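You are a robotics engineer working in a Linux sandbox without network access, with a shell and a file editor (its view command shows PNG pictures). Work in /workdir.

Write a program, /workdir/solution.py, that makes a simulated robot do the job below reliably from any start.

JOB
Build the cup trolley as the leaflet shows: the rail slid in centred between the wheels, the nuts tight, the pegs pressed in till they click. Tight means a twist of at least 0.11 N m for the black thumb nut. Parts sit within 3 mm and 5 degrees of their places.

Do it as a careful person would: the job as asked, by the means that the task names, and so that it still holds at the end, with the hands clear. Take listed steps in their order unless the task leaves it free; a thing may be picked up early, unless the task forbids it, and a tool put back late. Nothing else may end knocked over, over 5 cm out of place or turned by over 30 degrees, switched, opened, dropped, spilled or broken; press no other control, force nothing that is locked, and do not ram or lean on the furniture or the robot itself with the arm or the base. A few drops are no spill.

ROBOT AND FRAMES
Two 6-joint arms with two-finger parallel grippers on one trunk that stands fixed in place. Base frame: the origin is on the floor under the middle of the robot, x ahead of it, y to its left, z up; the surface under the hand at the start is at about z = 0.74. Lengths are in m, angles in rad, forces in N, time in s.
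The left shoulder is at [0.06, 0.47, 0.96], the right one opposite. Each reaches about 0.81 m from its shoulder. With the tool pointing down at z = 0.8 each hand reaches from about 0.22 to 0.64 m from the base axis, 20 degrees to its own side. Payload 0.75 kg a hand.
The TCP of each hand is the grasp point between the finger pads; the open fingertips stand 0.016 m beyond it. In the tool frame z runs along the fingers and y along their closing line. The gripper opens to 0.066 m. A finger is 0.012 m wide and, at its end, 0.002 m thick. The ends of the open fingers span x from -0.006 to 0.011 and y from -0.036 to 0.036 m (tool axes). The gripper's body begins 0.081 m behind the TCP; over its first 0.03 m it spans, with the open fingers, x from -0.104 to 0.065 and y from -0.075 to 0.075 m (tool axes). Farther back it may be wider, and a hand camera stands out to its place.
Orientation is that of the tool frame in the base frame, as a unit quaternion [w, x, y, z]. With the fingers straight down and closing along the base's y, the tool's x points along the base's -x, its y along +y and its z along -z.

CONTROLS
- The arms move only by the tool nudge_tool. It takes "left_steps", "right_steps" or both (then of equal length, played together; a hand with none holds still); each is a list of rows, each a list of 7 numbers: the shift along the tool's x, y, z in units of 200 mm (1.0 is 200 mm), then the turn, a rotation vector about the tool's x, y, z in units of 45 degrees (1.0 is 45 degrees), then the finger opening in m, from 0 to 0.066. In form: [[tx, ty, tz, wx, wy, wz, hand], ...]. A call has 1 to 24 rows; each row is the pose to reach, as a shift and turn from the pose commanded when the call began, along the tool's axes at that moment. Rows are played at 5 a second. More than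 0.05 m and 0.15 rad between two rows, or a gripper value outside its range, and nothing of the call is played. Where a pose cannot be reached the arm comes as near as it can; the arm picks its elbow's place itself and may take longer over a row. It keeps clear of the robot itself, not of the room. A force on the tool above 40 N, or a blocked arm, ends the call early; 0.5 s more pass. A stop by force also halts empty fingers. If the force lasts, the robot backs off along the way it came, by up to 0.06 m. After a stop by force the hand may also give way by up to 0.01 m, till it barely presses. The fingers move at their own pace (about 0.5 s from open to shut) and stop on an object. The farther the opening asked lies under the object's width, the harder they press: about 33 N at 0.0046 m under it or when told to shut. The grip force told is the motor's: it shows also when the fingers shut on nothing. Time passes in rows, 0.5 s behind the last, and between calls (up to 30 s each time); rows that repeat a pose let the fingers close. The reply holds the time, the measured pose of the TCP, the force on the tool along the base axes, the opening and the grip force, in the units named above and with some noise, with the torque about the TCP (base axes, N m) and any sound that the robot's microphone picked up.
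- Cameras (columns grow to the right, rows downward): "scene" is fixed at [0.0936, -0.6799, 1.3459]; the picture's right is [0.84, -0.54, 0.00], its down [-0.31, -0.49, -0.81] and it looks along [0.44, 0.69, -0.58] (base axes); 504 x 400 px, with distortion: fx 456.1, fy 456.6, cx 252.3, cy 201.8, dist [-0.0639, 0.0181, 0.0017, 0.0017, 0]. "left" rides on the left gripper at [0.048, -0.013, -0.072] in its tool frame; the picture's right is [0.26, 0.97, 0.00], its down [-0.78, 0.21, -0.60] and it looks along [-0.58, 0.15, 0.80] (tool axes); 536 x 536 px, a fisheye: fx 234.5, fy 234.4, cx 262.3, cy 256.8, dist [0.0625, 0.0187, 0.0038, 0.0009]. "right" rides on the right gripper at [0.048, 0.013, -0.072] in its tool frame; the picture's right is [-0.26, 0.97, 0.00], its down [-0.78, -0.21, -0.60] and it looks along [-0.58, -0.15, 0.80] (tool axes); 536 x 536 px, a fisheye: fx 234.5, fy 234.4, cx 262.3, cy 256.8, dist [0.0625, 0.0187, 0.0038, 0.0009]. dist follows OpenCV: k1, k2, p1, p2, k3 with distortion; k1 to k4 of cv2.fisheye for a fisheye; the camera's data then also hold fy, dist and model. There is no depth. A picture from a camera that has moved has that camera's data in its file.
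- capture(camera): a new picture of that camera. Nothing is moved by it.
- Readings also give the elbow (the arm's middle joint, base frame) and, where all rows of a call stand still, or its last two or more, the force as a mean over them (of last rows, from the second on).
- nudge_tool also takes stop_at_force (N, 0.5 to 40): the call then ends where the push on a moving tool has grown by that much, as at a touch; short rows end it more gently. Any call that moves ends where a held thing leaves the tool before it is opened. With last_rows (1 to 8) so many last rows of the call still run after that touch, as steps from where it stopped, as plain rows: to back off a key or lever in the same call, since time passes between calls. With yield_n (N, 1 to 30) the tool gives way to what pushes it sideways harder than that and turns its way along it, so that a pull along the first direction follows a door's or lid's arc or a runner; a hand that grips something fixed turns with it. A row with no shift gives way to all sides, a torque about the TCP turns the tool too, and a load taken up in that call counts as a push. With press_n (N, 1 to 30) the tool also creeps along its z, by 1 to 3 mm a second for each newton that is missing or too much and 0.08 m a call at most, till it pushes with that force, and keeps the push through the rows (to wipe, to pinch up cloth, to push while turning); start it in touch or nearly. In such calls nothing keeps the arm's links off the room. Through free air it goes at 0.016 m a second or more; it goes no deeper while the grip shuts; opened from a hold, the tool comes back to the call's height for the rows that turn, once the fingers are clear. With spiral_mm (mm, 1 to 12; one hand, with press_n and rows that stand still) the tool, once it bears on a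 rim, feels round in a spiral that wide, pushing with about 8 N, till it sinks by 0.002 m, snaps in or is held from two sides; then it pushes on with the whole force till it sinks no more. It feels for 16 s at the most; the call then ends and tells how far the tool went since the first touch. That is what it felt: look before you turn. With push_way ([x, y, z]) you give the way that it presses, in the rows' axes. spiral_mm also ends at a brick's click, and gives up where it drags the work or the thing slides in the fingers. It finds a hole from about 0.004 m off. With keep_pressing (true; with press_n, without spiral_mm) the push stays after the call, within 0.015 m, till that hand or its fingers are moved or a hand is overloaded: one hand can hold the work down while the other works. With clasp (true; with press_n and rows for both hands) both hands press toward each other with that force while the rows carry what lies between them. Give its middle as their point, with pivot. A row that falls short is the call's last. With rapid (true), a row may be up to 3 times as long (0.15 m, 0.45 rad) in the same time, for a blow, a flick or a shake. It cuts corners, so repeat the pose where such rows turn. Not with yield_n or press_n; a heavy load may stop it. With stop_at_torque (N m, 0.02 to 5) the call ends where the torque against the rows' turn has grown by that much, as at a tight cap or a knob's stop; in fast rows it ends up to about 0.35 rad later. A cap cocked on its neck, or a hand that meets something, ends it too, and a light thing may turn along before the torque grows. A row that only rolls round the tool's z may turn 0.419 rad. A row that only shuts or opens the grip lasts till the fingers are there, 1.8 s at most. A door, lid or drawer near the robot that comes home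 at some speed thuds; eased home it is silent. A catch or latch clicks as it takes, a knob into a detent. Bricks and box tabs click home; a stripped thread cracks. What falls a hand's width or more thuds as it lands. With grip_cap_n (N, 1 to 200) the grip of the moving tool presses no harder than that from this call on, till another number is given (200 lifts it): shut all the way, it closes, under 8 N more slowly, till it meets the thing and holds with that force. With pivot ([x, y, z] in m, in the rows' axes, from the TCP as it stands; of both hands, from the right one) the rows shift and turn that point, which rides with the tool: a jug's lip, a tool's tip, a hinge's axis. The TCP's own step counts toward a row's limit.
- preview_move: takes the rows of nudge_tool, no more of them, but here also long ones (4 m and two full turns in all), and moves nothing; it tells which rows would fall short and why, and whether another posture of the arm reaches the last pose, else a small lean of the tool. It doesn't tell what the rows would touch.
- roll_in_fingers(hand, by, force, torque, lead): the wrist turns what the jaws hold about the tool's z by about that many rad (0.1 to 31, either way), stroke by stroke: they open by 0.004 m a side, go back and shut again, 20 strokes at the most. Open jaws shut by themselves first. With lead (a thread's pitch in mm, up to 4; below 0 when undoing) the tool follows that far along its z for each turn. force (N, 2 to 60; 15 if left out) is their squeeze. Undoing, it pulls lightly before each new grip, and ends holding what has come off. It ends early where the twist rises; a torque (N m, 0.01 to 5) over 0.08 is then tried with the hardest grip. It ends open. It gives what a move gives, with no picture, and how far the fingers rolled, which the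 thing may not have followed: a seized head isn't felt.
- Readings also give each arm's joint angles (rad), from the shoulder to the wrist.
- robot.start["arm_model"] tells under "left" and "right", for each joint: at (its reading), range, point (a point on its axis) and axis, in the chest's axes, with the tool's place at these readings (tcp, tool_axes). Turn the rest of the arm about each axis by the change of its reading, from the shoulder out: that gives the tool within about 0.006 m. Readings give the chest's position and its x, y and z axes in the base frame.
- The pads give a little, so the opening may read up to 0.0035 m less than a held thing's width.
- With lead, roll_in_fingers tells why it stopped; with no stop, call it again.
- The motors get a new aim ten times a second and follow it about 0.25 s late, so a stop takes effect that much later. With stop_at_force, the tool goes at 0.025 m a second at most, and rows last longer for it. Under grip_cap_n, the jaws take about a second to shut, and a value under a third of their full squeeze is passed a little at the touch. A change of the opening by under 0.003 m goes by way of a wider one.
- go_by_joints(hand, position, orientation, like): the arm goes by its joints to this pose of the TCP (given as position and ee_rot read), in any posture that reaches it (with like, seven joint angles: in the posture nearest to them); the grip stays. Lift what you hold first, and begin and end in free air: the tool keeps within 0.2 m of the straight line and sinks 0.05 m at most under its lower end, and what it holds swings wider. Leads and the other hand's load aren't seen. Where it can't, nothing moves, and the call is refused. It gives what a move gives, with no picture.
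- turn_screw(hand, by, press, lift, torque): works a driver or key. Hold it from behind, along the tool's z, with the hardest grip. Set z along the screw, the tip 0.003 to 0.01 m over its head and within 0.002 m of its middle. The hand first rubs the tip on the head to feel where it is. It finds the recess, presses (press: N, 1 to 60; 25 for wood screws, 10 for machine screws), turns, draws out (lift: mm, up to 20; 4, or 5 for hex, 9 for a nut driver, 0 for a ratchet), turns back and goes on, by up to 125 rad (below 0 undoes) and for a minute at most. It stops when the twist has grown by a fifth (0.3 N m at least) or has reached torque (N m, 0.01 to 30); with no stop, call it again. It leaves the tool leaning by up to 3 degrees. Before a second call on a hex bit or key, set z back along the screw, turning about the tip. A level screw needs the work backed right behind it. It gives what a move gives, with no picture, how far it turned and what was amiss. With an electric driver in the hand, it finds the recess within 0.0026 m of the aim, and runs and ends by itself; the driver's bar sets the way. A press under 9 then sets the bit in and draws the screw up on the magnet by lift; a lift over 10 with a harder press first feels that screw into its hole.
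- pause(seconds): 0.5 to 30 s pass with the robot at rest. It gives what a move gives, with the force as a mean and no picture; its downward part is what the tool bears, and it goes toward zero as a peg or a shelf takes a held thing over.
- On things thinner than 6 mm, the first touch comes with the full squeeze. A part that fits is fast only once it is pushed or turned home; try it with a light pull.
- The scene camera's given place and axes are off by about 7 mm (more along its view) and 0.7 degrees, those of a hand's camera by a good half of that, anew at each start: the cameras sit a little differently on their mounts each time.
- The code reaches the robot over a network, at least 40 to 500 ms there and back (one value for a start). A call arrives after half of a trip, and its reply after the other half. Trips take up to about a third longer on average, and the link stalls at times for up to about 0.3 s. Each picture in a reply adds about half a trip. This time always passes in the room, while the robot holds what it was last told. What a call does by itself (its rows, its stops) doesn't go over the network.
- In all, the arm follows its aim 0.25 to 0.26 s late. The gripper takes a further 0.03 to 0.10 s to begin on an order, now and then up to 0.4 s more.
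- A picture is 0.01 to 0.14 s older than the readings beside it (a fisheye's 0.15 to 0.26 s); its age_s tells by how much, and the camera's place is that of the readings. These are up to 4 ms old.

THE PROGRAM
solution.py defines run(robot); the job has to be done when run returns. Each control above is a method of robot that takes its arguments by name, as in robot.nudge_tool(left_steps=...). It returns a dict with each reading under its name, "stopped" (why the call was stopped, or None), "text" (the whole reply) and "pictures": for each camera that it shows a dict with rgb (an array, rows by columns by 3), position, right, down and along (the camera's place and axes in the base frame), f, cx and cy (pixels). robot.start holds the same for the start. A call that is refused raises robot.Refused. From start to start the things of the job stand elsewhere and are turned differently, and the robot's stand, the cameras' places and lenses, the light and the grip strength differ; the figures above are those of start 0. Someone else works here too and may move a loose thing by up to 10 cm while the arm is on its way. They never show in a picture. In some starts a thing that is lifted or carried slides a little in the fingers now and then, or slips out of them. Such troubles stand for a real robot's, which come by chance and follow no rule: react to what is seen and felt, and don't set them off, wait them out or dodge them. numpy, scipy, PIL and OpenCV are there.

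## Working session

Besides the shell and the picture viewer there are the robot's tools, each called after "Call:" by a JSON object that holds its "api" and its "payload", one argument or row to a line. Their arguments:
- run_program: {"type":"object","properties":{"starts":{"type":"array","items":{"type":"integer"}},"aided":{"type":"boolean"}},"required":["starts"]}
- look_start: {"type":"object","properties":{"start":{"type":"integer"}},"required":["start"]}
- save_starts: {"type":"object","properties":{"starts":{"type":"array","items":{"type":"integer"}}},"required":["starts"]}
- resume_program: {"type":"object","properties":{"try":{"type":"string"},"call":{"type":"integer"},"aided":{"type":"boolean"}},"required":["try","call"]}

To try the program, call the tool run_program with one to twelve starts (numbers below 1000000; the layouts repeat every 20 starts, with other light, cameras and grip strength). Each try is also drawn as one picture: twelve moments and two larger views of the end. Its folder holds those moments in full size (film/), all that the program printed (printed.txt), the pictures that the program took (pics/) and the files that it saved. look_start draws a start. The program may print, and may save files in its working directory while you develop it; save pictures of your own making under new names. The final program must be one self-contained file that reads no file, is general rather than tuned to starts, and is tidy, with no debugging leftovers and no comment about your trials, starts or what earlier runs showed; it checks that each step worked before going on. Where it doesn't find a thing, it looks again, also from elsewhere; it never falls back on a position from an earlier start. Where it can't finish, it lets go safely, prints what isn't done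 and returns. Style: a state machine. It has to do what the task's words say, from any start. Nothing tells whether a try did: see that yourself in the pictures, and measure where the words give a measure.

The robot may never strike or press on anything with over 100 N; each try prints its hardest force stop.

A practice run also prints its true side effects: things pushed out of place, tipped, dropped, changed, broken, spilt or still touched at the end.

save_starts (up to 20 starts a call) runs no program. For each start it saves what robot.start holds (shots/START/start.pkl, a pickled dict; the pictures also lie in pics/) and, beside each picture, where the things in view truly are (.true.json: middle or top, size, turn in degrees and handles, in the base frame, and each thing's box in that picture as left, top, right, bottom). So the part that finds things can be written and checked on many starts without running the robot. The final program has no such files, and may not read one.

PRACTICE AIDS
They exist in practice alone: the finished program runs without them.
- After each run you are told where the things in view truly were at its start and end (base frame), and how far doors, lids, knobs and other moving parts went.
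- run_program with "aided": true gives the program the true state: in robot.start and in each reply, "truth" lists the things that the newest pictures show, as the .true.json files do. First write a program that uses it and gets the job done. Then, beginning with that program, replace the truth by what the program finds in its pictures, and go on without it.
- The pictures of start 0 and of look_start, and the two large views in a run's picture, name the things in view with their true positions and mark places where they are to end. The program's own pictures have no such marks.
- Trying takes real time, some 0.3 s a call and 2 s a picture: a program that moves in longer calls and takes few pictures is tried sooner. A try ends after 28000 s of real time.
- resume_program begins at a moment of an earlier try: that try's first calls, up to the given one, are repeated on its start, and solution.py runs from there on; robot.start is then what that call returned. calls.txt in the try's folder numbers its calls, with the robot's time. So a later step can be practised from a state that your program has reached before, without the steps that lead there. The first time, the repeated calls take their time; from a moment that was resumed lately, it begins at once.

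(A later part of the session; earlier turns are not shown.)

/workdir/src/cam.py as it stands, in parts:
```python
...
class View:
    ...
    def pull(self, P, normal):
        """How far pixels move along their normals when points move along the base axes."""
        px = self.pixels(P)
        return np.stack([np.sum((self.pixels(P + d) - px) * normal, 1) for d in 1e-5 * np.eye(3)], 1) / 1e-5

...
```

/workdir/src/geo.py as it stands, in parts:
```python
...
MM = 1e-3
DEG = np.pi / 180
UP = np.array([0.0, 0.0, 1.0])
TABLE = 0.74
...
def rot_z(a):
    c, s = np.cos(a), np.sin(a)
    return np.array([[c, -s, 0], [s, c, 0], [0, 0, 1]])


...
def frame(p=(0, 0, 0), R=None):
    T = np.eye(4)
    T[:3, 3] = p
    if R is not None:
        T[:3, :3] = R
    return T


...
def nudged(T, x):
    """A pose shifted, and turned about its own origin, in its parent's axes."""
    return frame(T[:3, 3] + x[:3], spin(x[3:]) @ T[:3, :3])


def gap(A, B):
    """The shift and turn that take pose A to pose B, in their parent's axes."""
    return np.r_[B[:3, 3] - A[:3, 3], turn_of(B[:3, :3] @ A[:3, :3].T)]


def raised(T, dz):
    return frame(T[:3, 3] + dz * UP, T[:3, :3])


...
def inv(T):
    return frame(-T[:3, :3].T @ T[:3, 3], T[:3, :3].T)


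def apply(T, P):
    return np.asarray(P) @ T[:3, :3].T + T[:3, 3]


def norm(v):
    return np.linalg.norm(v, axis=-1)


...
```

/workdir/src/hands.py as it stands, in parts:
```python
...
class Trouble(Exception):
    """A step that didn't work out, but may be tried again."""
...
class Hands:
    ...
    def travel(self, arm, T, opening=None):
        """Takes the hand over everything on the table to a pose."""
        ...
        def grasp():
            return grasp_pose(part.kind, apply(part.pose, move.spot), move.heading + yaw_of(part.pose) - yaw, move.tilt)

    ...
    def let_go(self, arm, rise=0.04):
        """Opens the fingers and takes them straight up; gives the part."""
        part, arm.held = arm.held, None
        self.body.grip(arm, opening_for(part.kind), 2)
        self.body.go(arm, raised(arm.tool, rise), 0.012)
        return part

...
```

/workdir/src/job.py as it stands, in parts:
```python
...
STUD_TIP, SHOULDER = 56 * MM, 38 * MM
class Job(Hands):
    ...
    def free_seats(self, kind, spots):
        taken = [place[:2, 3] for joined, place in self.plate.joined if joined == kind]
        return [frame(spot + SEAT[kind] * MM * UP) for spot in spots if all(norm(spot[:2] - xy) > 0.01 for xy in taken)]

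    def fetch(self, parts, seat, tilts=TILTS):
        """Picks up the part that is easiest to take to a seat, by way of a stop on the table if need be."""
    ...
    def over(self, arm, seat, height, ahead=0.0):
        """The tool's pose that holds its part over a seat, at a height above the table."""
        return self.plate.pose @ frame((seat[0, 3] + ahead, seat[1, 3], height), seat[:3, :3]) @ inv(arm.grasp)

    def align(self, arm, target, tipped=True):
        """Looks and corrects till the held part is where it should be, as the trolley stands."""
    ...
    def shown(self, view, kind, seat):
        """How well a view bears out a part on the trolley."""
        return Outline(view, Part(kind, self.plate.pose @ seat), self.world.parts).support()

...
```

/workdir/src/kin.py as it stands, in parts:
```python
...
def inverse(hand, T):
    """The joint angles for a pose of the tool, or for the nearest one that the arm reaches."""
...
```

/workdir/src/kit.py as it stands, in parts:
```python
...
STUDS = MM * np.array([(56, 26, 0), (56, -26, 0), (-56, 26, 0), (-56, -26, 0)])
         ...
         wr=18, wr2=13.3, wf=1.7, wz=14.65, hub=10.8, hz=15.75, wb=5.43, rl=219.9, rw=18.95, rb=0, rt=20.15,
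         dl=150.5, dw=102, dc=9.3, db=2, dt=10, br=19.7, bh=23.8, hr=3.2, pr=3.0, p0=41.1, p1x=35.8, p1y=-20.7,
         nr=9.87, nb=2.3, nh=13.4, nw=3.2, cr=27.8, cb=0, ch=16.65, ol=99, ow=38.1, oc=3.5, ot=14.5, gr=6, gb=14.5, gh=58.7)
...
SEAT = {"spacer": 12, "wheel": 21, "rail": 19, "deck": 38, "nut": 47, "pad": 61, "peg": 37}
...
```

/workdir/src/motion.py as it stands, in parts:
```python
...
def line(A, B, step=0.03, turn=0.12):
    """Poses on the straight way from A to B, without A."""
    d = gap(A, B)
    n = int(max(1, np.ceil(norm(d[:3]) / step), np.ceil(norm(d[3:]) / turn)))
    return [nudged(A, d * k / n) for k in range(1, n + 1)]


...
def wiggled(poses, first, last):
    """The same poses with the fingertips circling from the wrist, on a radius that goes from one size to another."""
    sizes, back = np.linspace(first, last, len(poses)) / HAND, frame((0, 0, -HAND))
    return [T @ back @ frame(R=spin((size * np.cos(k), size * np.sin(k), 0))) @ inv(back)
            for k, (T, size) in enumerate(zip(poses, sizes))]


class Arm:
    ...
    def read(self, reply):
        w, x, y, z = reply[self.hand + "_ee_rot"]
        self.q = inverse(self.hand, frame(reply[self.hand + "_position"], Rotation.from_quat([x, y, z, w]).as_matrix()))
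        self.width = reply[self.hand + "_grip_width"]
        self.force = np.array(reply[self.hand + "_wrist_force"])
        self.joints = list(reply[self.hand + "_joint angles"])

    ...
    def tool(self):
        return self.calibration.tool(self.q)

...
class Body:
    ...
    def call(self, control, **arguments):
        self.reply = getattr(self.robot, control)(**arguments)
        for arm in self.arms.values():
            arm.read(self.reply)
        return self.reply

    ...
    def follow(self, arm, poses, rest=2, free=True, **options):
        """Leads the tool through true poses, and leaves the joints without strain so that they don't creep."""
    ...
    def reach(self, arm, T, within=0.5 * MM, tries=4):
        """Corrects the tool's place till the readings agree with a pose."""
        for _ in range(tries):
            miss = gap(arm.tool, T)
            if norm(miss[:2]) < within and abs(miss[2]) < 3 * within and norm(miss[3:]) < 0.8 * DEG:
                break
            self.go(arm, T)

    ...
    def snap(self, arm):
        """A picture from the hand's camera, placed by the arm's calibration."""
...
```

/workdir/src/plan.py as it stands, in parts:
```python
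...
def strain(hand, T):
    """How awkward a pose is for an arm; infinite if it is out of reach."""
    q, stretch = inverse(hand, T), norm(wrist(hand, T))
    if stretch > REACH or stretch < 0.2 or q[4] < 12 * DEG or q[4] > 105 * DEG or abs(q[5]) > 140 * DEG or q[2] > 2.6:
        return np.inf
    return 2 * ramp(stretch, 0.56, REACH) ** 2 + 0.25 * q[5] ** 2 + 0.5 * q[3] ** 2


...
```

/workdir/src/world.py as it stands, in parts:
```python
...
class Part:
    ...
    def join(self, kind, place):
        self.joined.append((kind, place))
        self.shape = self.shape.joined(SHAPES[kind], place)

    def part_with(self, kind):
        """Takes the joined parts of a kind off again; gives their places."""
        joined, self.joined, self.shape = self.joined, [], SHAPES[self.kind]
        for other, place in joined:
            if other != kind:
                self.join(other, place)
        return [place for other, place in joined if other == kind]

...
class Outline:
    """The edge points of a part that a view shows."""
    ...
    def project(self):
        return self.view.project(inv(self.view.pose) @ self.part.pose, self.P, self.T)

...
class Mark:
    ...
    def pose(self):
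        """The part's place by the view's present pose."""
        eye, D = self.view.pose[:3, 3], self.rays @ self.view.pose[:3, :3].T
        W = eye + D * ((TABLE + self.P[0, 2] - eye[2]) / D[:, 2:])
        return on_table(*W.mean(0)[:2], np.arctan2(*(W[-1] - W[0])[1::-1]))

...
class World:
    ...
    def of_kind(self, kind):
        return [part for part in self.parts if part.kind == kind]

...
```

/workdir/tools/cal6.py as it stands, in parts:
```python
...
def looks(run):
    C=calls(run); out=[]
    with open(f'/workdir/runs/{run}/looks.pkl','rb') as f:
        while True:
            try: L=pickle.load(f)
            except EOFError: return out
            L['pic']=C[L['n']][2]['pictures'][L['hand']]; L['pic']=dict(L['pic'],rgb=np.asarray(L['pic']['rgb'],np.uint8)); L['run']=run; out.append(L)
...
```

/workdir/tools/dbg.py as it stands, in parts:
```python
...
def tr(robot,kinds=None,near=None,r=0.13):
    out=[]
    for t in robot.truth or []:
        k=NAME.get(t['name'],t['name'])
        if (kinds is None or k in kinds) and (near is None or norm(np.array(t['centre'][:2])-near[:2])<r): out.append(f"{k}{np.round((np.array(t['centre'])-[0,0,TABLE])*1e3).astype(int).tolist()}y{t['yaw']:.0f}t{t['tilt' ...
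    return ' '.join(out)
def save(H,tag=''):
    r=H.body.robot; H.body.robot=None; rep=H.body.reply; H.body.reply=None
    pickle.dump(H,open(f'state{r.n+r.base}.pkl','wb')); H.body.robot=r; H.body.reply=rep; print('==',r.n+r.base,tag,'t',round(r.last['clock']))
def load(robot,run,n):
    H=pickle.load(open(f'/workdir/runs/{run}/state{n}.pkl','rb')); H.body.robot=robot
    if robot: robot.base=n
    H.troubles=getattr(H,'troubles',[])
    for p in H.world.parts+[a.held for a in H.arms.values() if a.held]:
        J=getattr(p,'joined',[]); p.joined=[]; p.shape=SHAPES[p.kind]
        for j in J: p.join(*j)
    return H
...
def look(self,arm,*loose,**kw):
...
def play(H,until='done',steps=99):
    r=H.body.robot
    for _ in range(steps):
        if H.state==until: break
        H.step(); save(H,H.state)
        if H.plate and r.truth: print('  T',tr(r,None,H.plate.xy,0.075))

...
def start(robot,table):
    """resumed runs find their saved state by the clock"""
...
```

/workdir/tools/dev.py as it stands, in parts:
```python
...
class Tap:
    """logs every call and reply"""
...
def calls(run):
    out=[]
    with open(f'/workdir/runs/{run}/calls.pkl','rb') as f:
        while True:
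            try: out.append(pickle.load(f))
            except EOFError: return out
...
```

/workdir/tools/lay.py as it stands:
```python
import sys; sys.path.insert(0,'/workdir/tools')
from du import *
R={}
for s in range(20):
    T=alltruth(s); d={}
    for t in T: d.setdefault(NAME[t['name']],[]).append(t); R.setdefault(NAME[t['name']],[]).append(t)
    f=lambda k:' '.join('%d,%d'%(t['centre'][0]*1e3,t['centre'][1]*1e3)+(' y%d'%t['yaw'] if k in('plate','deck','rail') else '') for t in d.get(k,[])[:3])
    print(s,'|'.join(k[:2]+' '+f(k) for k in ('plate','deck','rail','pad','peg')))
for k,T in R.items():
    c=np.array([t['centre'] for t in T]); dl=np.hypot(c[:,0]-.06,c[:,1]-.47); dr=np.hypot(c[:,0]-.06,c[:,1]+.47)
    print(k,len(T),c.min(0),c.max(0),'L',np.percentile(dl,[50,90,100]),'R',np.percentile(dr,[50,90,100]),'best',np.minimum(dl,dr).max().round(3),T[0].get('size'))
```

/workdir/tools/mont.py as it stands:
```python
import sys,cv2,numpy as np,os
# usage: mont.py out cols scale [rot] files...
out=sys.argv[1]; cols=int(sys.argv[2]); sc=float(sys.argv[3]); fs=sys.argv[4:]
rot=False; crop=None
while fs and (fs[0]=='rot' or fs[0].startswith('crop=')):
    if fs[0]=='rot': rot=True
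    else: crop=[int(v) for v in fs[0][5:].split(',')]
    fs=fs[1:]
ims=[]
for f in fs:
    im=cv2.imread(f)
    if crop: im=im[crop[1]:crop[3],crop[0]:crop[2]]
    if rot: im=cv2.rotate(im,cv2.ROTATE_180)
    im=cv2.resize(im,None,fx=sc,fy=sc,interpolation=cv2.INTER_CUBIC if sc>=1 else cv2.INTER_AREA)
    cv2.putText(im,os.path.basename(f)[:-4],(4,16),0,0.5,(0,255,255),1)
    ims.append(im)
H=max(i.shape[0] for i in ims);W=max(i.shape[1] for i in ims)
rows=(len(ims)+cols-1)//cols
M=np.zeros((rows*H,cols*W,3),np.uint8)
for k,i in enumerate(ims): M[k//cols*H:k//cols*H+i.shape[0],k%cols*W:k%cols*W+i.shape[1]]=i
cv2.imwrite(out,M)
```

View /workdir/v/a.png

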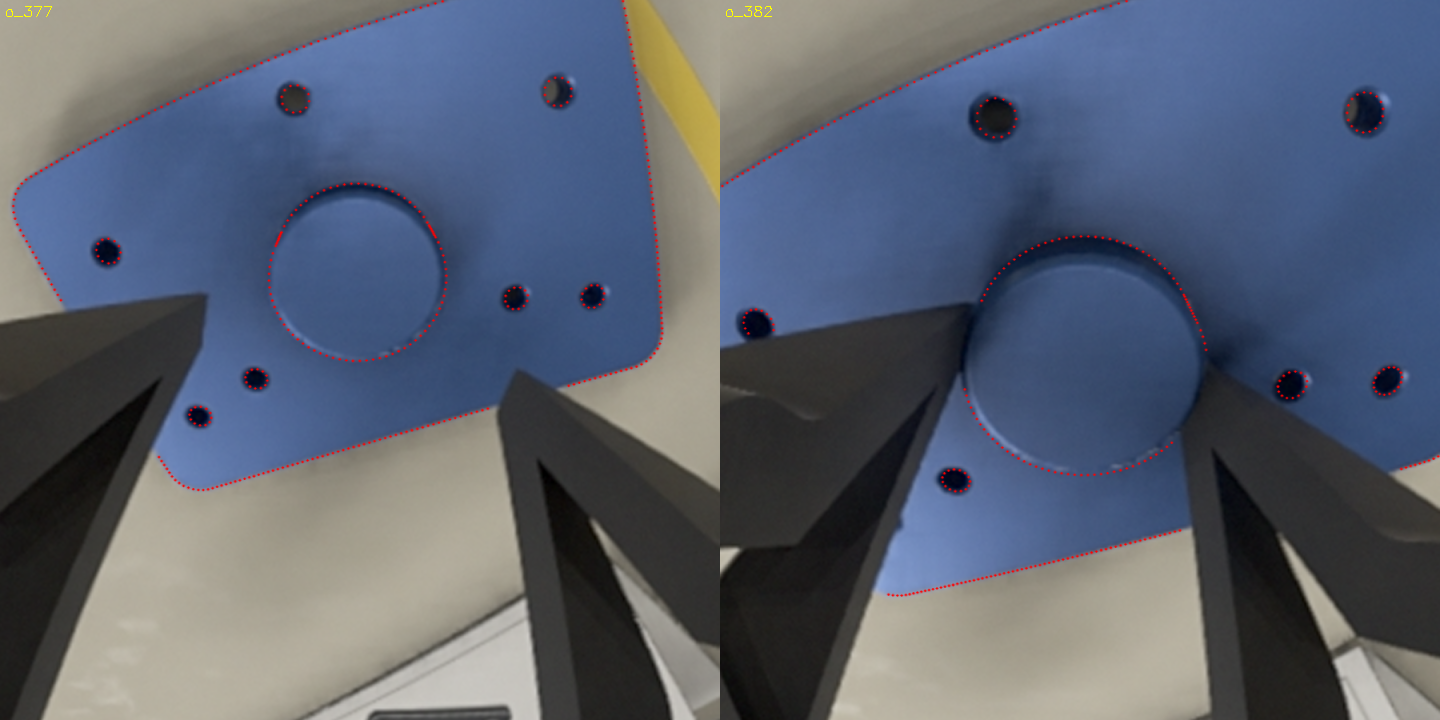

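```bash
cd /workdir; python3 - <<'E'
import re
s=open('src/kit.py').read()
s=s.replace("dl=150.5, dw=102, dc=9.3, db=2, dt=10, br=19.7, bh=23.8, hr=3.2, pr=3.0, p0=41.1, p1x=35.8, p1y=-20.7","dl=150.5, dw=102, dc=9.4, db=2, dt=10.8, br=19.8, bh=23.7, hr=3.5, pr=3.3, p0=41, p1x=35.5, p1y=-20.5")
open('src/kit.py','w').write(s)
s=open('src/job.py').read()
s+='''
    def vantage(self, arm, view, T):
        """The pose beside T from which the camera sees most of the trolley past the held part."""
        offers = []
        for far in (0.065, 0.085):
            for way in np.arange(12) * 30 * DEG:
                aside = nudged(T, np.r_[rot_z(way)[:, 0] * far, 0, 0, 0])
                view.pose, arm.held.pose = aside @ arm.calibration.mount, aside @ arm.grasp
                outline = Outline(view, self.plate, self.world.parts + [arm.held])
                if len(outline.P) > 20 and np.isfinite(strain(arm.hand, aside)):
                    W = apply(self.plate.pose, outline.P)
                    g = view.pull(W, outline.project()[1])
                    J = np.c_[g[:, :2], np.cross(W - self.plate.pose[:3, 3], g)[:, 2] / 0.06]
                    offers.append((far * np.trace(np.linalg.inv(J.T @ J + np.eye(3))), aside))
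        return min(offers, key=lambda offer: offer[0])[1]

    def deck(self):
        """Lowers the deck onto the studs, aiming by a view from aside, as it hides them from above."""
        if not self.free_seats("deck", [np.zeros(3)]):
            return "nuts"
        body, plate = self.body, self.plate
        arm, seat = self.fetch(self.world.of_kind("deck"), frame(SEAT["deck"] * MM * UP))

        def at(height):
            return self.over(arm, seat, height)

        view = self.look(arm)
        self.travel(arm, self.vantage(arm, view, at(STUD_TIP + 12 * MM)))
        for attempt in range(4):
            self.look(arm, plate)
            body.go(arm, at(STUD_TIP + 8 * MM), 0.012)
            body.reach(arm, at(STUD_TIP + 4 * MM), 0.4 * MM)
            self.look(arm)
            body.reach(arm, at(STUD_TIP + 3 * MM), 0.4 * MM)
            body.follow(arm, wiggled(line(at(STUD_TIP + 2 * MM), at(STUD_TIP - 8 * MM), 0.45 * MM), 0, (1.5 + attempt) * MM), free=False)
            print("   in", gap(at(STUD_TIP - 8 * MM), arm.tool)[:3] / MM)
            body.go(arm, at(SHOULDER), 0.002, free=False) if gap(at(STUD_TIP), arm.tool)[2] < -3 * MM else None
            print("   down", gap(at(SHOULDER), arm.tool)[:3] / MM)
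            self.look(arm)
            if arm.held.pose[2, 3] < TABLE + SHOULDER + 6 * MM:
                break
            body.go(arm, at(STUD_TIP + 12 * MM), 0.006)
            body.go(arm, self.vantage(arm, view, at(STUD_TIP + 12 * MM)), 0.012)
        else:
            raise Trouble("the deck doesn't go onto the studs")
        self.let_go(arm)
        plate.join("deck", seat)
        view = self.look(arm, plate)
        plate.part_with("deck")
        print([(round(self.shown(view, "deck", raised(seat, z) @ frame(R=rot_z(a))), 2)) for a in (0, np.pi) for z in MM * np.arange(-2, 3)])
        plate.join("deck", max((seat, seat @ frame(R=rot_z(np.pi))), key=lambda place: self.shown(view, "deck", place)))
        return "nuts"
'''
open('src/job.py','w').write(s)
E
cat > solution.py <<'E'
import sys; sys.path.insert(0,'/workdir/tools')
from dbg import *
def run(robot):
    robot=Tap(robot); H=start(robot,[]); B=H.body
    H.__class__.spacers=lambda self:'deck'
    play(H,'nuts',14)
    plate=H.plate
    seat=H.free_seats('nut',STUDS)[0]
    arm,seat=H.fetch(H.world.of_kind('nut'),seat,TILTS[:1])
    def at(h,a=0): return H.over(arm,seat@frame(R=rot_z(a)),h)
    a0=inverse(arm.hand,at(0.06))[5]+2.2
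    seat=seat@frame(R=rot_z(a0)); print('twist',inverse(arm.hand,at(0.06))[5])
    H.travel(arm,at(STUD_TIP+12*MM)); H.align(arm,lambda:at(STUD_TIP+3*MM))
    H.seat=seat; H.hand=arm.hand; save(H,'nutover')
    B.follow(arm,[at(STUD_TIP+MM*(3-8*min(1,k/6)),-k*0.13) for k in range(1,35)],free=False)
    print('turned',gap(at(STUD_TIP,-34*0.13),arm.tool)/MM); v=H.look(arm,plate,tipped=False); print(tr(robot,None,plate.xy,0.075)); save(H,'nutturned')
    for k in range(3):
        r=B.call('roll_in_fingers',hand=arm.hand,by=31,force=15,torque=0.15,lead=1.0); print({k:v for k,v in r.items() if not k.startswith(('left_','right_','chest','truth','pictures','text'))}); print(arm.tool[:3,3]*1e3, arm.q)
        B.snap(arm); print(tr(robot,None,plate.xy,0.075))
        if k==0: print(r['text'])
E
python3 tools/lay.py 2>/dev/null | head -30
```

```text
0 pl 455,20 y-63|de 580,231 y-102|ra 328,-228 y-78|pa 581,55|pe 
1 pl 550,-51 y23|de 560,205 y-101|ra 378,-294 y-122|pa 398,36|pe 
2 pl 512,-41 y-88|de 564,225 y64|ra 365,-273 y-60|pa 364,303|pe 
3 pl 494,4 y-86|de 517,272 y164|ra 389,-150 y-93|pa 267,-142|pe 
4 pl 531,-60 y-173|de 557,162 y83|ra 332,-289 y-119|pa 303,-25|pe 
5 pl 501,-38 y-48|de 533,235 y-106|ra 313,-252 y-80|pa 275,215|pe 
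6 pl 516,-93 y-102|de 563,164 y-80|ra 376,-324 y-98|pa 403,-50|pe 
7 pl 478,52 y171|de 568,234 y98|ra 397,-195 y100|pa 316,290|pe 
8 pl 478,-96 y-90|de 563,125 y5|ra 335,-298 y-122|pa 330,-94|pe 
9 pl 443,-59 y171|de 523,141 y-90|ra 288,-260 y-88|pa 258,-17|pe 
10 pl 523,-121 y-120|de 519,100 y-87|ra 309,-371 y-113|pa 286,-202|pe 
11 pl 429,26 y-173|de 539,260 y-93|ra 306,-216 y-94|pa 402,-122|pe 
12 pl 473,-45 y-156|de 511,174 y-90|ra 386,-272 y-74|pa 291,-48|pe 
13 pl 483,-122 y-91|de 567,159 y14|ra 355,-298 y-88|pa 336,244|pe 
14 pl 477,-96 y-98|de 617,197 y-124|ra 360,-229 y-98|pa 418,80|pe 
15 pl 589,-73 y99|de 575,200 y-172|ra 355,-246 y-118|pa 371,-57|pe 
16 pl 450,16 y-41|de 516,202 y-87|ra 294,-87 y-69|pa 375,351|pe 
17 pl 438,-264 y-93|de 563,35 y-124|ra 310,-312 y-83|pa 355,-68|pe 
18 pl 325,-29 y-169|de 518,131 y-96|ra 318,-210 y-116|pa 540,-77|pe 
19 pl 514,-20 y-131|de 504,198 y93|ra 303,-223 y89|pa 269,-57|pe 
plate 20 [ 0.33 -0.26  0.77] [0.59 0.05 0.77] L [0.68 0.75 0.83] R [0.62 0.65 0.67] best 0.661 [0.15, 0.084, 0.056]
spacer 80 [ 0.24 -0.45  0.74] [0.66 0.1  0.74] L [0.75 0.96 1.05] R [0.5  0.63 0.75] best 0.684 [0.017, 0.017, 0.009]
wheel 80 [ 0.38 -0.4   0.75] [ 0.69 -0.07  0.75] L [0.84 0.93 0.99] R [0.53 0.62 0.72] best 0.72 [0.036, 0.036, 0.016]
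rail 20 [ 0.29 -0.37  0.75] [ 0.4  -0.09  0.75] L [0.77 0.83 0.88] R [0.36 0.44 0.46] best 0.459 [0.22, 0.02, 0.02]
deck 20 [0.5  0.04 0.75] [0.62 0.27 0.75] L [0.57 0.61 0.67] R [0.81 0.87 0.87] best 0.665 [0.15, 0.102, 0.024]
pad 20 [ 0.26 -0.2   0.75] [0.58 0.35 0.75] L [0.57 0.69 0.73] R [0.53 0.8  0.88] best 0.666 [0.056, 0.056, 0.017]
nut 80 [ 0.28 -0.12  0.75] [0.56 0.35 0.75] L [0.49 0.61 0.69] R [0.69 0.81 0.9 ] best 0.673 [0.02, 0.02, 0.014]
```

Call:
{"api": "run_program", "payload": {
  "starts": [0,7,9],
  "aided": true
}}

```text
start 0: the program ran to its end; ended at 414 s after 103 calls; force stops 0; side effects: none; picture: runs/018_start0/film.png
truly, at the start (base frame, m): black axle plate middle [0.455, 0.02, 0.768], turned -63.0 degrees; aluminium spacer middle [0.573, -0.302, 0.744], turned 63.0 degrees; white rail wheel middle [0.477, -0.13, 0.748], turned -95.0 degrees; aluminium spacer middle [0.345, -0.047, 0.744], turned -141.0 degrees; white rail wheel middle [0.624, -0.092, 0.748], turned -89.0 degrees; aluminium spacer middle [0.31, -0.085, 0.744], turned -102.0 degrees; white rail wheel middle [0.592, -0.217, 0.748], turned -59.0 degrees; aluminium spacer middle [0.536, -0.094, 0.744], turned -109.0 degrees; white rail wheel middle [0.504, -0.19, 0.748], turned -113.0 degrees; slotted aluminium rail middle [0.328, -0.228, 0.75], turned -78.0 degrees; blue trolley deck middle [0.58, 0.231, 0.752], turned -102.0 degrees; cork cup pad middle [0.581, 0.055, 0.748], turned 52.0 degrees; black thumb nut middle [0.435, 0.347, 0.747], turned -118.0 degrees; black thumb nut middle [0.441, 0.263, 0.747], turned 164.0 degrees; black thumb nut middle [0.474, 0.184, 0.747], turned -32.0 degrees; black thumb nut middle [0.354, 0.077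, 0.747], turned -83.0 degrees
truly, at the end (base frame, m): black axle plate middle [0.337, 0.053, 0.768], turned -93.0 degrees; aluminium spacer middle [0.573, -0.302, 0.744], turned 63.0 degrees; white rail wheel middle [0.624, -0.092, 0.748], turned -89.0 degrees; aluminium spacer middle [0.31, -0.085, 0.744], turned -102.0 degrees; white rail wheel middle [0.592, -0.217, 0.748], turned -59.0 degrees; slotted aluminium rail middle [0.328, -0.228, 0.75], turned -78.0 degrees; blue trolley deck middle [0.337, 0.052, 0.79], turned -93.0 degrees; black thumb nut middle [0.313, 0.11, 0.798], turned 146.0 degrees; black thumb nut middle [0.441, 0.263, 0.747], turned 164.0 degrees; black thumb nut middle [0.474, 0.184, 0.747], turned -32.0 degrees; black thumb nut middle [0.495, 0.299, 0.747], turned -39.0 degrees; yellow cup peg middle [0.375, 0.227, 0.774], turned -70.0 degrees; yellow cup peg middle [0.387, 0.197, 0.774], turned -70.0 degrees; small wooden peg block middle [0.376, 0.227, 0.747], turned -70.0 degrees; new clear chamber middle [0.502, 0.43, 0.764], turned -90.0 degrees; chrome chamber top middle [0.357, 0.515, 0.747], turned -90.0 degrees
 L80 l held 0.79 [ 0.   0.  -0.1 -0.  -0.2 -0. ] w39.2 T plate[336,51,28]y-91t0 rail[328,-228,10]y-78t0 deck[336,50,50]y-91t0
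 L83 l plate 0.74 [ 0.3 -0.3 -0.1]
[0.35, 0.65, 0.81, 0.68, 0.33, 0.39, 0.7, 0.87, 0.74, 0.38]
== 83 nuts t 157
  T plate[336,51,28]y-91t0 deck[336,50,50]y-91t0
 take nut [436.5 347.3] left cost 3.2 tilt 0 head 363
 L85 l nut 0.99 [ 0.3 -0.5 -0. ]
 L88 l nut 0.84 [3.9 0.6 0. ]
twist -2.2171717578403847
 L91 l plate 0.72 [ 0.5 -0.5  0. ] held 0.86 [ 0.  -0.1 -0.1 -0.  -0.   0. ] w18.6
 L94 l plate 0.77 [-0.1 -0.6 -0.1] held 0.88 [ 0.1 -0.1 -0.2 -0.  -0.   0. ] w18.6
== 94 nutover t 175
turned [ 1.3  0.8 -1.7  5.3 -0.9  0.3]
 L97 l plate 0.81 [0.5 0.9 0.1] held 0.71 [-0.1  0.1 -0.1 -0.  -0.  -0. ] w18.6
plate[336,51,28]y-91t0 deck[336,50,50]y-91t0 nut[311,107,62]y75t0
== 97 nutturned t 184
STOPPED 98 the arm has no room for the strokes
{'stopped': 'the arm has no room for the strokes', 'clock': 233.5, 'fingers rolled': 3.543, 'strokes': 6}
[316.7 108.9 814.3] [-1.   0.5  1.7  0.   1.   2.6]
plate[337,52,28]y-92t0 deck[337,52,50]y-92t0 nut[313,109,61]y-126t0
clock: 233.5
left_position: [0.3138, 0.1096, 0.8147]
left_ee_rot: [-0.016, 0.972, -0.233, 0.004]
left_wrist_force: [-1.2, 3.8, -0.4]
left_moment: [-0.25, -0.15, 0.05]
left_grip_width: 0.0188
left_grasp_force: 12.8
left_joint angles: [0.97, 0.52, 0.0, 1.677, -0.037, 0.958, -2.62]
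left_elbow: [0.1738, 0.3053, 1.1901]
right_position: [0.2676, -0.4114, 0.9813]
right_ee_rot: [-0.026, -0.111, 0.993, 0.04]
right_wrist_force: [0.4, -0.5, -0.8]
right_moment: [-0.01, -0.02, -0.01]
right_grip_width: 0.0307
right_grasp_force: 0.1
right_joint angles: [0.197, -0.412, 0.0, 2.248, 0.087, 1.353, -0.049]
right_elbow: [-0.0043, -0.4817, 1.2592]
chest position: [-0.0001, -0.0, 0.96]
chest axes: [[1.0, 0.0, 0.0], [0.0, 1.0, 0.0], [0.0, 0.0, 1.0]]
fingers rolled: 3.543
strokes: 6
stopped: the arm has no room for the strokes
{'stopped': None, 'clock': 345.9, 'fingers rolled': 12.828, 'strokes': 6}
[316.9 108.6 805.5] [-1.   0.5  1.7  0.1  1.   2.1]
plate[338,51,28]y-93t0 deck[339,50,50]y-93t0 nut[315,108,59]y176t0
STOPPED 102 the force on the tool changed by as much as was asked; the commanded pose is now the measured one
{'stopped': 'the force on the tool changed by as much as was asked; the commanded pose is now the measured one', 'clock': 413.6, 'fingers rolled': 6.091, 'strokes': 3}
[319.7 105.5 805.6] [-1.   0.6  1.6  0.1  1.   3. ]
plate[337,53,28]y-93t0 deck[337,52,50]y-93t0 nut[313,110,58]y146t0

start 7: the program ran to its end; ended at 393 s after 117 calls; force stops 0; side effects: cc deck is still touched; picture: runs/018_start7/film.png
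truly, at the start (base frame, m): black axle plate middle [0.478, 0.052, 0.768], turned 171.0 degrees; aluminium spacer middle [0.359, 0.08, 0.744], turned 58.0 degrees; white rail wheel middle [0.491, -0.073, 0.748], turned -54.0 degrees; aluminium spacer middle [0.598, -0.069, 0.744], turned -24.0 degrees; white rail wheel middle [0.537, -0.178, 0.748], turned -90.0 degrees; aluminium spacer middle [0.357, 0.0, 0.744], turned -33.0 degrees; white rail wheel middle [0.584, -0.277, 0.748], turned 75.0 degrees; aluminium spacer middle [0.345, -0.054, 0.744], turned -158.0 degrees; white rail wheel middle [0.609, -0.201, 0.748], turned -142.0 degrees; slotted aluminium rail middle [0.397, -0.195, 0.75], turned 100.0 degrees; blue trolley deck middle [0.568, 0.234, 0.752], turned 98.0 degrees; cork cup pad middle [0.316, 0.29, 0.748], turned 163.0 degrees; black thumb nut middle [0.437, 0.341, 0.747], turned -123.0 degrees; black thumb nut middle [0.382, 0.281, 0.747], turned -51.0 degrees; black thumb nut middle [0.438, 0.191, 0.747], turned -122.0 degrees; black thumb nut middle [0.419, 0.142, 0.747], turned -110.0 degrees
truly, at the end (base frame, m): black axle plate middle [0.362, 0.019, 0.768], turned -108.0 degrees; aluminium spacer middle [0.442, 0.259, 0.744], turned 74.0 degrees; white rail wheel middle [0.491, -0.073, 0.748], turned -54.0 degrees; aluminium spacer middle [0.598, -0.069, 0.744], turned -24.0 degrees; white rail wheel middle [0.537, -0.178, 0.748], turned -90.0 degrees; aluminium spacer middle [0.345, -0.28, 0.744], turned -63.0 degrees; white rail wheel middle [0.584, -0.277, 0.748], turned 75.0 degrees; aluminium spacer middle [0.461, -0.219, 0.744], turned 171.0 degrees; white rail wheel middle [0.609, -0.201, 0.748], turned -142.0 degrees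; slotted aluminium rail middle [0.397, -0.195, 0.75], turned 100.0 degrees; blue trolley deck middle [0.362, 0.019, 0.79], turned 72.0 degrees; cork cup pad middle [0.316, 0.29, 0.748], turned 163.0 degrees; black thumb nut middle [0.437, 0.341, 0.747], turned -123.0 degrees; black thumb nut middle [0.355, 0.08, 0.801], turned 134.0 degrees; black thumb nut middle [0.438, 0.191, 0.747], turned -122.0 degrees; black thumb nut middle [0.419, 0.142, 0.747], turned -110.0 degrees
0.8 -0.1]
[0.46, 0.76, 0.87, 0.79, 0.44, 0.43, 0.71, 0.81, 0.71, 0.37]
== 93 nuts t 192
  T plate[363,18,28]y-110t0 deck[364,17,50]y70t0
 take nut [380.1 281.8] left cost 3.2 tilt 0 head 360
 L95 l nut 1.00 [ 0.2 -0.4 -0.1]
 L99 l nut 0.85 [1.8 0.6 0. ]
twist -2.1956834249759005
 L102 l plate 0.77 [ 0.1 -0.7  0.1] held 0.91 [ 0.4 -0.2 -0.6 -0.   0.   0. ] w18.4
 L107 l plate 0.79 [ 0.1 -0.2  0.1] held 0.96 [ 0.1 -0.  -0.2 -0.   0.   0. ] w18.4
== 108 nutover t 217
turned [ 0.9 -0.2 -2.  -6.1 -2.5 -1.4]
 L111 l plate 0.84 [ 0.4 -0.2 -0.6] held 0.83 [ 0.2  0.  -0.5  0.   0.  -0. ] w18.3
plate[363,17,28]y-111t0 deck[364,17,50]y69t0 nut[359,79,62]y166t0
== 111 nutturned t 226
{'stopped': None, 'clock': 287.4, 'fingers rolled': 1.449, 'strokes': 2}
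[360.   77.7 810.8] [-0.9  0.7  1.4  0.1  1.   1.9]
plate[366,17,28]y-113t0 deck[366,17,50]y67t0 nut[364,79,62]y86t0
clock: 287.4
left_position: [0.3608, 0.0732, 0.8122]
left_ee_rot: [-0.004, 0.992, 0.121, 0.029]
left_wrist_force: [-0.2, -0.7, -0.5]
left_mean force: [1.02, -1.06, 0.87]
left_moment: [0.06, -0.04, 0.0]
left_grip_width: 0.0662
left_grasp_force: 0.0
left_joint angles: [0.944, 0.667, 0.0, 1.417, -0.065, 1.037, -1.923]
left_elbow: [0.1969, 0.284, 1.158]
right_position: [0.2889, -0.4278, 0.9817]
right_ee_rot: [0.017, -0.104, 0.993, -0.05]
right_wrist_force: [0.2, 0.1, 0.0]
right_mean force: [0.08, 0.08, 0.03]
right_moment: [-0.01, -0.01, 0.0]
right_grip_width: 0.0308
right_grasp_force: 0.0
right_joint angles: [0.271, -0.396, 0.0, 2.234, -0.108, 1.288, 0.093]
right_elbow: [0.0028, -0.4847, 1.2617]
chest position: [0.0001, 0.0001, 0.96]
chest axes: [[1.0, 0.0, 0.0], [0.0, 1.0, 0.0], [0.0, 0.0, 1.0]]
fingers rolled: 1.449
strokes: 2
STOPPED 114 the force on the tool changed by as much as was asked; the commanded pose is now the measured one
{'stopped': 'the force on the tool changed by as much as was asked; the commanded pose is now the measured one', 'clock': 339.2, 'fingers rolled': 3.84, 'strokes': 2}
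[362.9  78.2 804. ] [-0.9  0.7  1.4  0.1  1.   0.5]
plate[366,17,28]y-113t0 deck[366,17,50]y67t0 nut[364,79,61]y-131t0
STOPPED 116 the force on the tool changed by as much as was asked; the commanded pose is now the measured one
{'stopped': 'the force on the tool changed by as much as was asked; the commanded pose is now the measured one', 'clock': 393.0, 'fingers rolled': 2.112, 'strokes': 3}
[358.4  79.1 804.6] [-1.   0.7  1.4  0.1  1.   0.5]
plate[362,19,28]y-108t0 deck[362,19,50]y72t1 nut[355,80,61]y134t0

start 9: the program ran to its end; ended at 331 s after 107 calls; force stops 0; side effects: cc nut0 is still touched; picture: runs/018_start9/film.png
truly, at the start (base frame, m): black axle plate middle [0.443, -0.059, 0.768], turned 171.0 degrees; aluminium spacer middle [0.416, -0.321, 0.744], turned 73.0 degrees; white rail wheel middle [0.383, -0.221, 0.748], turned -68.0 degrees; aluminium spacer middle [0.275, -0.112, 0.744], turned 45.0 degrees; white rail wheel middle [0.452, -0.148, 0.748], turned -87.0 degrees; aluminium spacer middle [0.408, -0.367, 0.744], turned -99.0 degrees; white rail wheel middle [0.454, -0.213, 0.748], turned -62.0 degrees; aluminium spacer middle [0.564, -0.294, 0.744], turned -67.0 degrees; white rail wheel middle [0.585, -0.199, 0.748], turned -94.0 degrees; slotted aluminium rail middle [0.288, -0.26, 0.75], turned -88.0 degrees; blue trolley deck middle [0.523, 0.141, 0.752], turned -90.0 degrees; cork cup pad middle [0.258, -0.017, 0.748], turned -119.0 degrees; black thumb nut middle [0.395, 0.297, 0.747], turned -99.0 degrees; black thumb nut middle [0.284, 0.081, 0.747], turned -73.0 degrees; black thumb nut middle [0.328, 0.038, 0.747], turned -77.0 degrees; black thumb nut middle [0.328, 0.109, 0.747], turned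 -141.0 degrees
truly, at the end (base frame, m): black axle plate middle [0.378, 0.031, 0.768], turned -111.0 degrees; aluminium spacer middle [0.416, -0.321, 0.744], turned 73.0 degrees; white rail wheel middle [0.383, -0.221, 0.748], turned -68.0 degrees; aluminium spacer middle [0.275, -0.112, 0.744], turned 45.0 degrees; white rail wheel middle [0.452, -0.148, 0.748], turned -87.0 degrees; aluminium spacer middle [0.408, -0.367, 0.744], turned -99.0 degrees; white rail wheel middle [0.454, -0.213, 0.748], turned -62.0 degrees; aluminium spacer middle [0.564, -0.294, 0.744], turned -67.0 degrees; white rail wheel middle [0.585, -0.199, 0.748], turned -94.0 degrees; slotted aluminium rail middle [0.288, -0.26, 0.75], turned -88.0 degrees; blue trolley deck middle [0.378, 0.03, 0.79], turned -111.0 degrees; cork cup pad middle [0.258, -0.017, 0.748], turned -119.0 degrees; black thumb nut middle [0.375, 0.092, 0.8], turned 59.0 degrees; black thumb nut middle [0.284, 0.081, 0.747], turned -73.0 degrees; black thumb nut middle [0.257, 0.143, 0.747], turned -77.0 degrees; black thumb nut middle [0.328, 0.109, 0.747], turned -141.0 degrees
0.3]
   down [-0.8 -0.2 -0.1]
 L81 l held 0.76 [-0.1  0.1  0.1  0.1 -0.6  0.1] w39.6 T plate[377,27,28]y-110t0 rail[288,-260,10]y-88t0 deck[378,26,50]y-110t0
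 L84 l plate 0.75 [-0.  -0.5 -0.1]
[0.34, 0.64, 0.79, 0.58, 0.31, 0.38, 0.69, 0.86, 0.65, 0.37]
== 84 nuts t 164
  T plate[377,27,28]y-110t0 deck[378,26,50]y-110t0
 take nut [400.4 292.6] left cost 3.2 tilt 0 head 358
 L86 l nut 0.96 [ 1.7  1.3 -0. ]
 L89 l nut 0.90 [-0.7 -1.9 -0. ]
twist -2.1902121800510503
 L92 l plate 0.83 [ 0.2 -0.6 -0.6] held 0.93 [-0.2  0.   0.4 -0.  -0.  -0. ] w18.7
 L96 l plate 0.88 [0.  0.1 0. ] held 0.92 [ 0.1  0.  -0.1 -0.  -0.  -0. ] w18.7
== 98 nutover t 187
turned [ 1.4  0.7 -1.3 -0.1 -1.1  0.9]
 L101 l plate 0.81 [1.  1.2 0.7] held 0.79 [-0.1 -0.  -0.1 -0.   0.   0. ] w18.6
plate[377,27,28]y-110t0 deck[378,26,50]y-110t0 nut[372,88,62]y110t0
== 101 nutturned t 196
STOPPED 102 the arm has no room for the strokes
{'stopped': 'the arm has no room for the strokes', 'clock': 240.4, 'fingers rolled': 6.667, 'strokes': 5}
[378.5  85.2 812.8] [-0.9  0.7  1.4  0.   1.1  2.9]
plate[378,29,28]y-110t0 deck[378,29,50]y-110t0 nut[373,91,61]y88t0
clock: 240.4
left_position: [0.3769, 0.0941, 0.813]
left_ee_rot: [-0.014, 0.954, -0.301, -0.007]
left_wrist_force: [4.6, -6.3, 3.0]
left_moment: [0.17, 0.19, 0.06]
left_grip_width: 0.0193
left_grasp_force: 12.5
left_joint angles: [0.876, 0.675, 0.0, 1.398, -0.017, 1.096, -2.868]
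left_elbow: [0.2086, 0.2862, 1.1577]
right_position: [0.2806, -0.4129, 0.9825]
right_ee_rot: [0.009, -0.091, 0.996, 0.019]
right_wrist_force: [-0.4, 0.2, -0.1]
right_moment: [-0.06, -0.02, 0.02]
right_grip_width: 0.028
right_grasp_force: 0.1
right_joint angles: [0.223, -0.415, 0.0, 2.244, 0.037, 1.292, 0.03]
right_elbow: [-0.0054, -0.4861, 1.2594]
chest position: [-0.0, 0.0001, 0.9599]
chest axes: [[1.0, 0.0, 0.0001], [0.0, 1.0, 0.0], [-0.0001, 0.0, 1.0]]
fingers rolled: 6.667
strokes: 5
stopped: the arm has no room for the strokes
STOPPED 104 the arm has no room for the strokes
{'stopped': 'the arm has no room for the strokes', 'clock': 287.0, 'fingers rolled': 3.211, 'strokes': 5}
[378.8  87.8 812. ] [-0.9  0.7  1.4  0.   1.1  3. ]
plate[379,30,28]y-112t0 deck[379,29,50]y-112t0 nut[376,91,60]y-87t0
STOPPED 106 the arm has no room for the strokes
{'stopped': 'the arm has no room for the strokes', 'clock': 330.4, 'fingers rolled': 3.718, 'strokes': 6}
[378.5  87.9 811.1] [-0.9  0.7  1.4  0.   1.1  2.9]
plate[378,31,28]y-111t0 deck[378,30,50]y-111t0 nut[375,92,60]y59t0
```

```bash
cd /workdir; for s in 0 7 9; do grep -E "^   (in|down)|deck|STOP" runs/018_start$s/printed.txt | cut -c1-110 | grep -v "^  T" | head -12; done; python3 - <<'E'
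import sys; sys.path.insert(0,'/workdir/tools')
from dbg import *
for r,n in (('018_start0',94),('018_start7',108),('018_start9',98)):
    H=load(None,r,n); print(H.arms['left'].grasp[:3,3]*1e3)
E
python3 tools/mont.py v/a.png 3 0.55 runs/018_start0/o_8[358].png runs/018_start0/o_9[47].png runs/018_start0/o_7[0-4].png
```

```text
== 60 deck t 120
 take deck [583.2 232.6] left cost 0.7 tilt 10 head 339
 L62 l deck 0.81 [-0.   0.2  0.1]
 L65 l deck 0.76 [-0.7 -0.7  0.4]
 L67 l held 0.79 [ 0.3 -0.2 -0.2  0.1 -0.3  0.3] w39.2 T plate[336,51,28]y-91t0 rail[328,-228,10]y-78t0 deck[5
 L69 l plate 0.83 [-0.1 -0.9  0.1] held 0.73 [-0.2  0.2  0.1  0.   0.1  0. ] w39.2 T plate[336,51,28]y-91t0 ra
 L72 l held 0.81 [ 0.3 -0.2 -0.1 -0.  -0.1 -0. ] w39.2 T plate[336,51,28]y-91t0 rail[328,-228,10]y-78t0 deck[3
   in [-0.4  1.3 -0.8]
   down [ 0.1  0.8 -0.3]
 L80 l held 0.79 [ 0.   0.  -0.1 -0.  -0.2 -0. ] w39.2 T plate[336,51,28]y-91t0 rail[328,-228,10]y-78t0 deck[3
plate[336,51,28]y-91t0 deck[336,50,50]y-91t0 nut[311,107,62]y75t0
STOPPED 98 the arm has no room for the strokes
== 67 deck t 148
 take deck [567.4 234.6] left cost 0.1 tilt 0 head 355
 L69 l deck 0.92 [-1.3  0.5 -0.1]
 L72 l deck 0.90 [0.3 0.7 0.1]
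 L74 l held 0.88 [-0.1  0.   0.1 -0.  -0.1 -0. ] w39.1 T plate[363,18,28]y-110t0 rail[397,-195,10]y100t0 deck[
 L76 l plate 0.81 [ 0.2 -0.3  0. ] held 0.90 [-0.2  0.2  0.1 -0.   0.1 -0.2] w39.1 T plate[363,18,28]y-110t0 r
 L82 l held 0.89 [ 0.2 -0.2 -0.2 -0.  -0.2  0.2] w39.1 T plate[363,18,28]y-110t0 rail[397,-195,10]y100t0 deck[
   in [ 0.1  0.2 -0.9]
   down [-0.  -0.4 -0.5]
 L90 l held 0.87 [-0.1  0.   0.1 -0.1 -0.3 -0. ] w39.1 T plate[363,18,28]y-110t0 rail[397,-195,10]y100t0 deck[
plate[363,17,28]y-111t0 deck[364,17,50]y69t0 nut[359,79,62]y166t0
plate[366,17,28]y-113t0 deck[366,17,50]y67t0 nut[364,79,62]y86t0
== 45 deck t 96
 take deck [527.3 134.8] left cost 0.6 tilt 10 head 366
 L48 l deck 0.82 [-0.7  0.  -0.2]
 L51 l deck 0.77 [0.6 0.7 0.5]
 L53 l held 0.79 [ 0.2 -0.2 -0.1  0.  -0.4  0.3] w39.6 T plate[377,26,28]y-110t0 rail[288,-260,10]y-88t0 deck[
 L55 l plate 0.77 [1.4 0.  0.2] held 0.79 [-0.2  0.2  0.2 -0.   0.2 -0.3] w39.6 T plate[377,26,28]y-110t0 rail
 L61 l held 0.78 [ 0.3 -0.2 -0.1  0.  -0.3  0.3] w39.6 T plate[377,26,28]y-110t0 rail[288,-260,10]y-88t0 deck[
   in [-0.9 -0.   6.8]
   down [-0.9 -0.  16.8]
 L66 l held 0.79 [ 0.1 -0.1 -0.2  0.1 -0.2  0.2] w39.6 T plate[377,26,28]y-110t0 rail[288,-260,10]y-88t0 deck[
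 L69 l plate 0.78 [-0.2  0.  -0.1] held 0.79 [-0.2  0.1  0.1 -0.   0.3 -0.3] w39.6 T plate[377,26,28]y-110t0 r
 L75 l held 0.79 [ 0.3 -0.1 -0.1  0.  -0.3  0.3] w39.6 T plate[377,26,28]y-110t0 rail[288,-260,10]y-88t0 deck[
[ 1.1  0.  22.1]
[ 0.2  0.  19.5]
[ 1.6 -0.  20.8]
```

View /workdir/v/a.png

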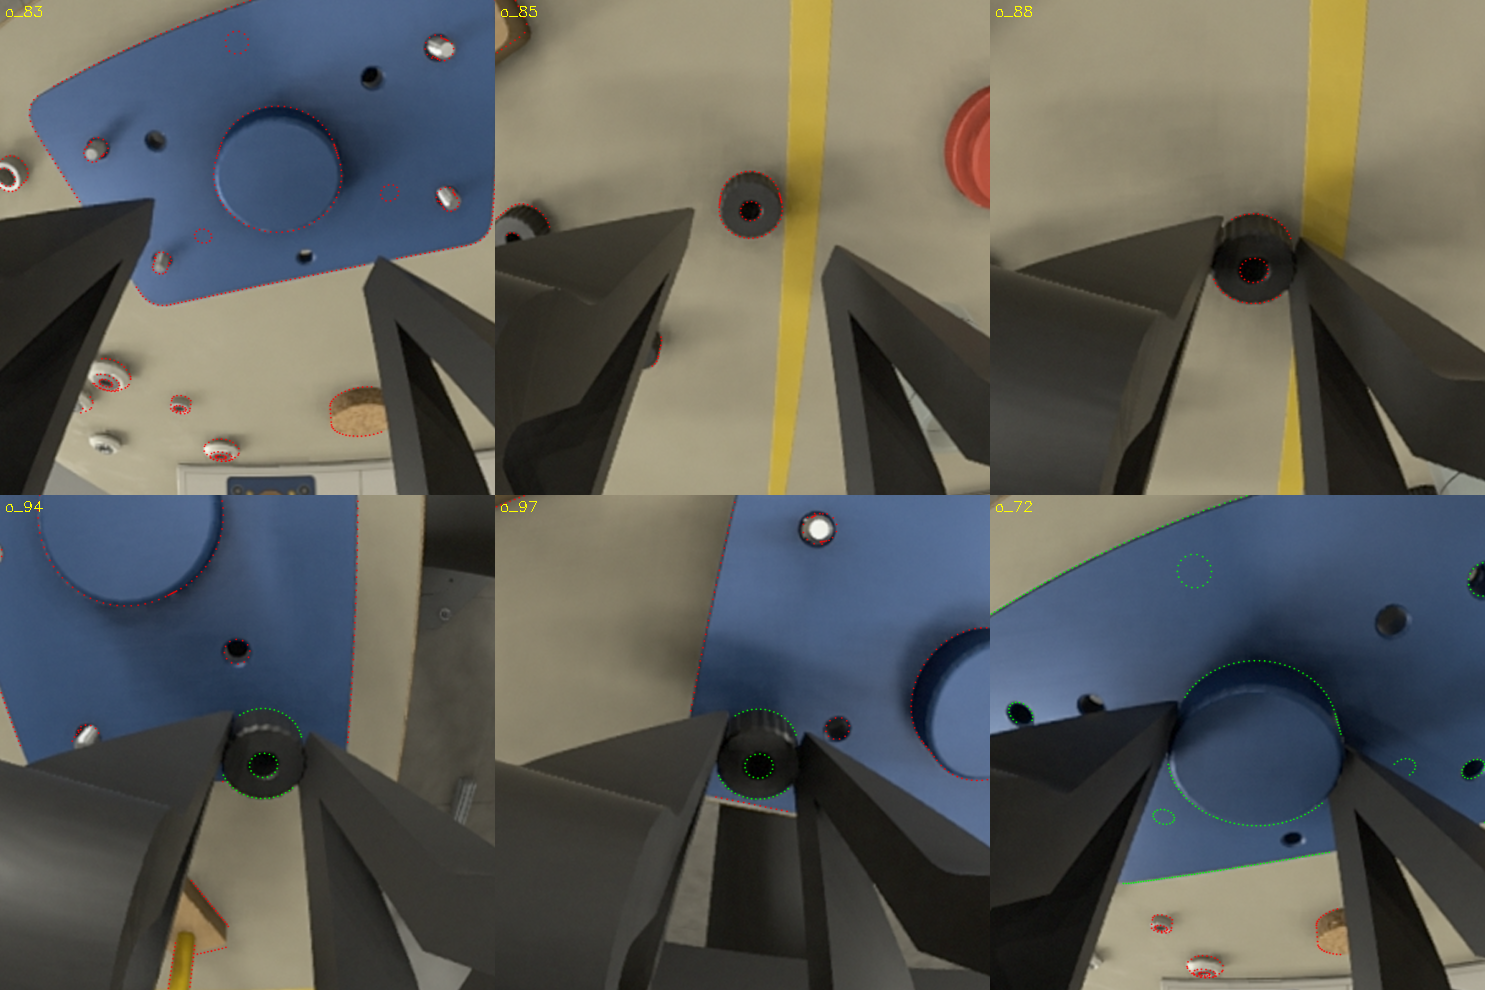

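```bash
cd /workdir; python3 - <<'E'
import sys; sys.path.insert(0,'/workdir/tools')
from cal6 import *
for run,ns in (('018_start0',(85,88)),('018_start7',(95,99)),('018_start9',(86,89))):
    C=calls(run)
    for L in looks(run):
        if L['n'] in ns:
            nut=min((p for k,p,j in L['parts'] if k=='nut'),key=lambda p:norm(p[:3,3]-L['tool'][:3,3]))
            T=[t['centre'] for t in C[L['n']][2]['truth'] if 'nut' in t['name'] and norm(np.array(t['centre'])-nut[:3,3])<0.02]
            print(L['n'],'tool',L['tool'][:3,3]*1e3,'nut',nut[:3,3]*1e3,'rel',(inv(L['tool'])@nut)[:3,3]*1e3,T)
    for n in range(ns[0]-1,ns[1]+1):
        if C[n][0]!='capture': print('   ',n,C[n][0],len(C[n][1].get('left_steps',[])),C[n][2]['left_position'],C[n][2]['left_grip_width'])
E
```

```text
85 tool [437.  347.6 799.1] nut [436.8 346.8 740. ] rel [ 0.8 -1.3 59.1] [[0.435, 0.347, 0.747]]
88 tool [441.5 347.2 762.4] nut [440.7 347.5 740. ] rel [ 0.9  0.2 22.4] [[0.435, 0.347, 0.747]]
    84 nudge_tool 16 [0.4346, 0.3477, 0.801] 0.0345
    86 nudge_tool 8 [0.4349, 0.346, 0.7633] 0.0345
    87 nudge_tool 2 [0.4353, 0.3463, 0.7635] 0.0186
95 tool [384.8 279.3 802.4] nut [380.3 281.4 740. ] rel [ 5.3 -0.6 62.4] [[0.382, 0.281, 0.747]]
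99 tool [381.7 282.  760.3] nut [382.1 282.  740. ] rel [-0.3  0.2 20.3] [[0.383, 0.282, 0.748]]
    94 nudge_tool 14 [0.3859, 0.2769, 0.8029] 0.0345
    96 nudge_tool 8 [0.3837, 0.2781, 0.7622] 0.0345
    97 nudge_tool 4 [0.3817, 0.2785, 0.7603] 0.0345
    98 nudge_tool 2 [0.3822, 0.279, 0.7607] 0.0185
86 tool [404.5 292.9 801.5] nut [402.2 293.9 740. ] rel [ 2.7  0.  61.5] [[0.395, 0.297, 0.747]]
89 tool [402.7 291.1 760.5] nut [401.5 292.  740. ] rel [ 1.7 -0.  20.5] [[0.395, 0.297, 0.747]]
    85 nudge_tool 14 [0.3967, 0.2996, 0.8014] 0.0344
    87 nudge_tool 8 [0.3957, 0.3001, 0.7617] 0.0344
    88 nudge_tool 2 [0.3957, 0.3, 0.7618] 0.0187
```

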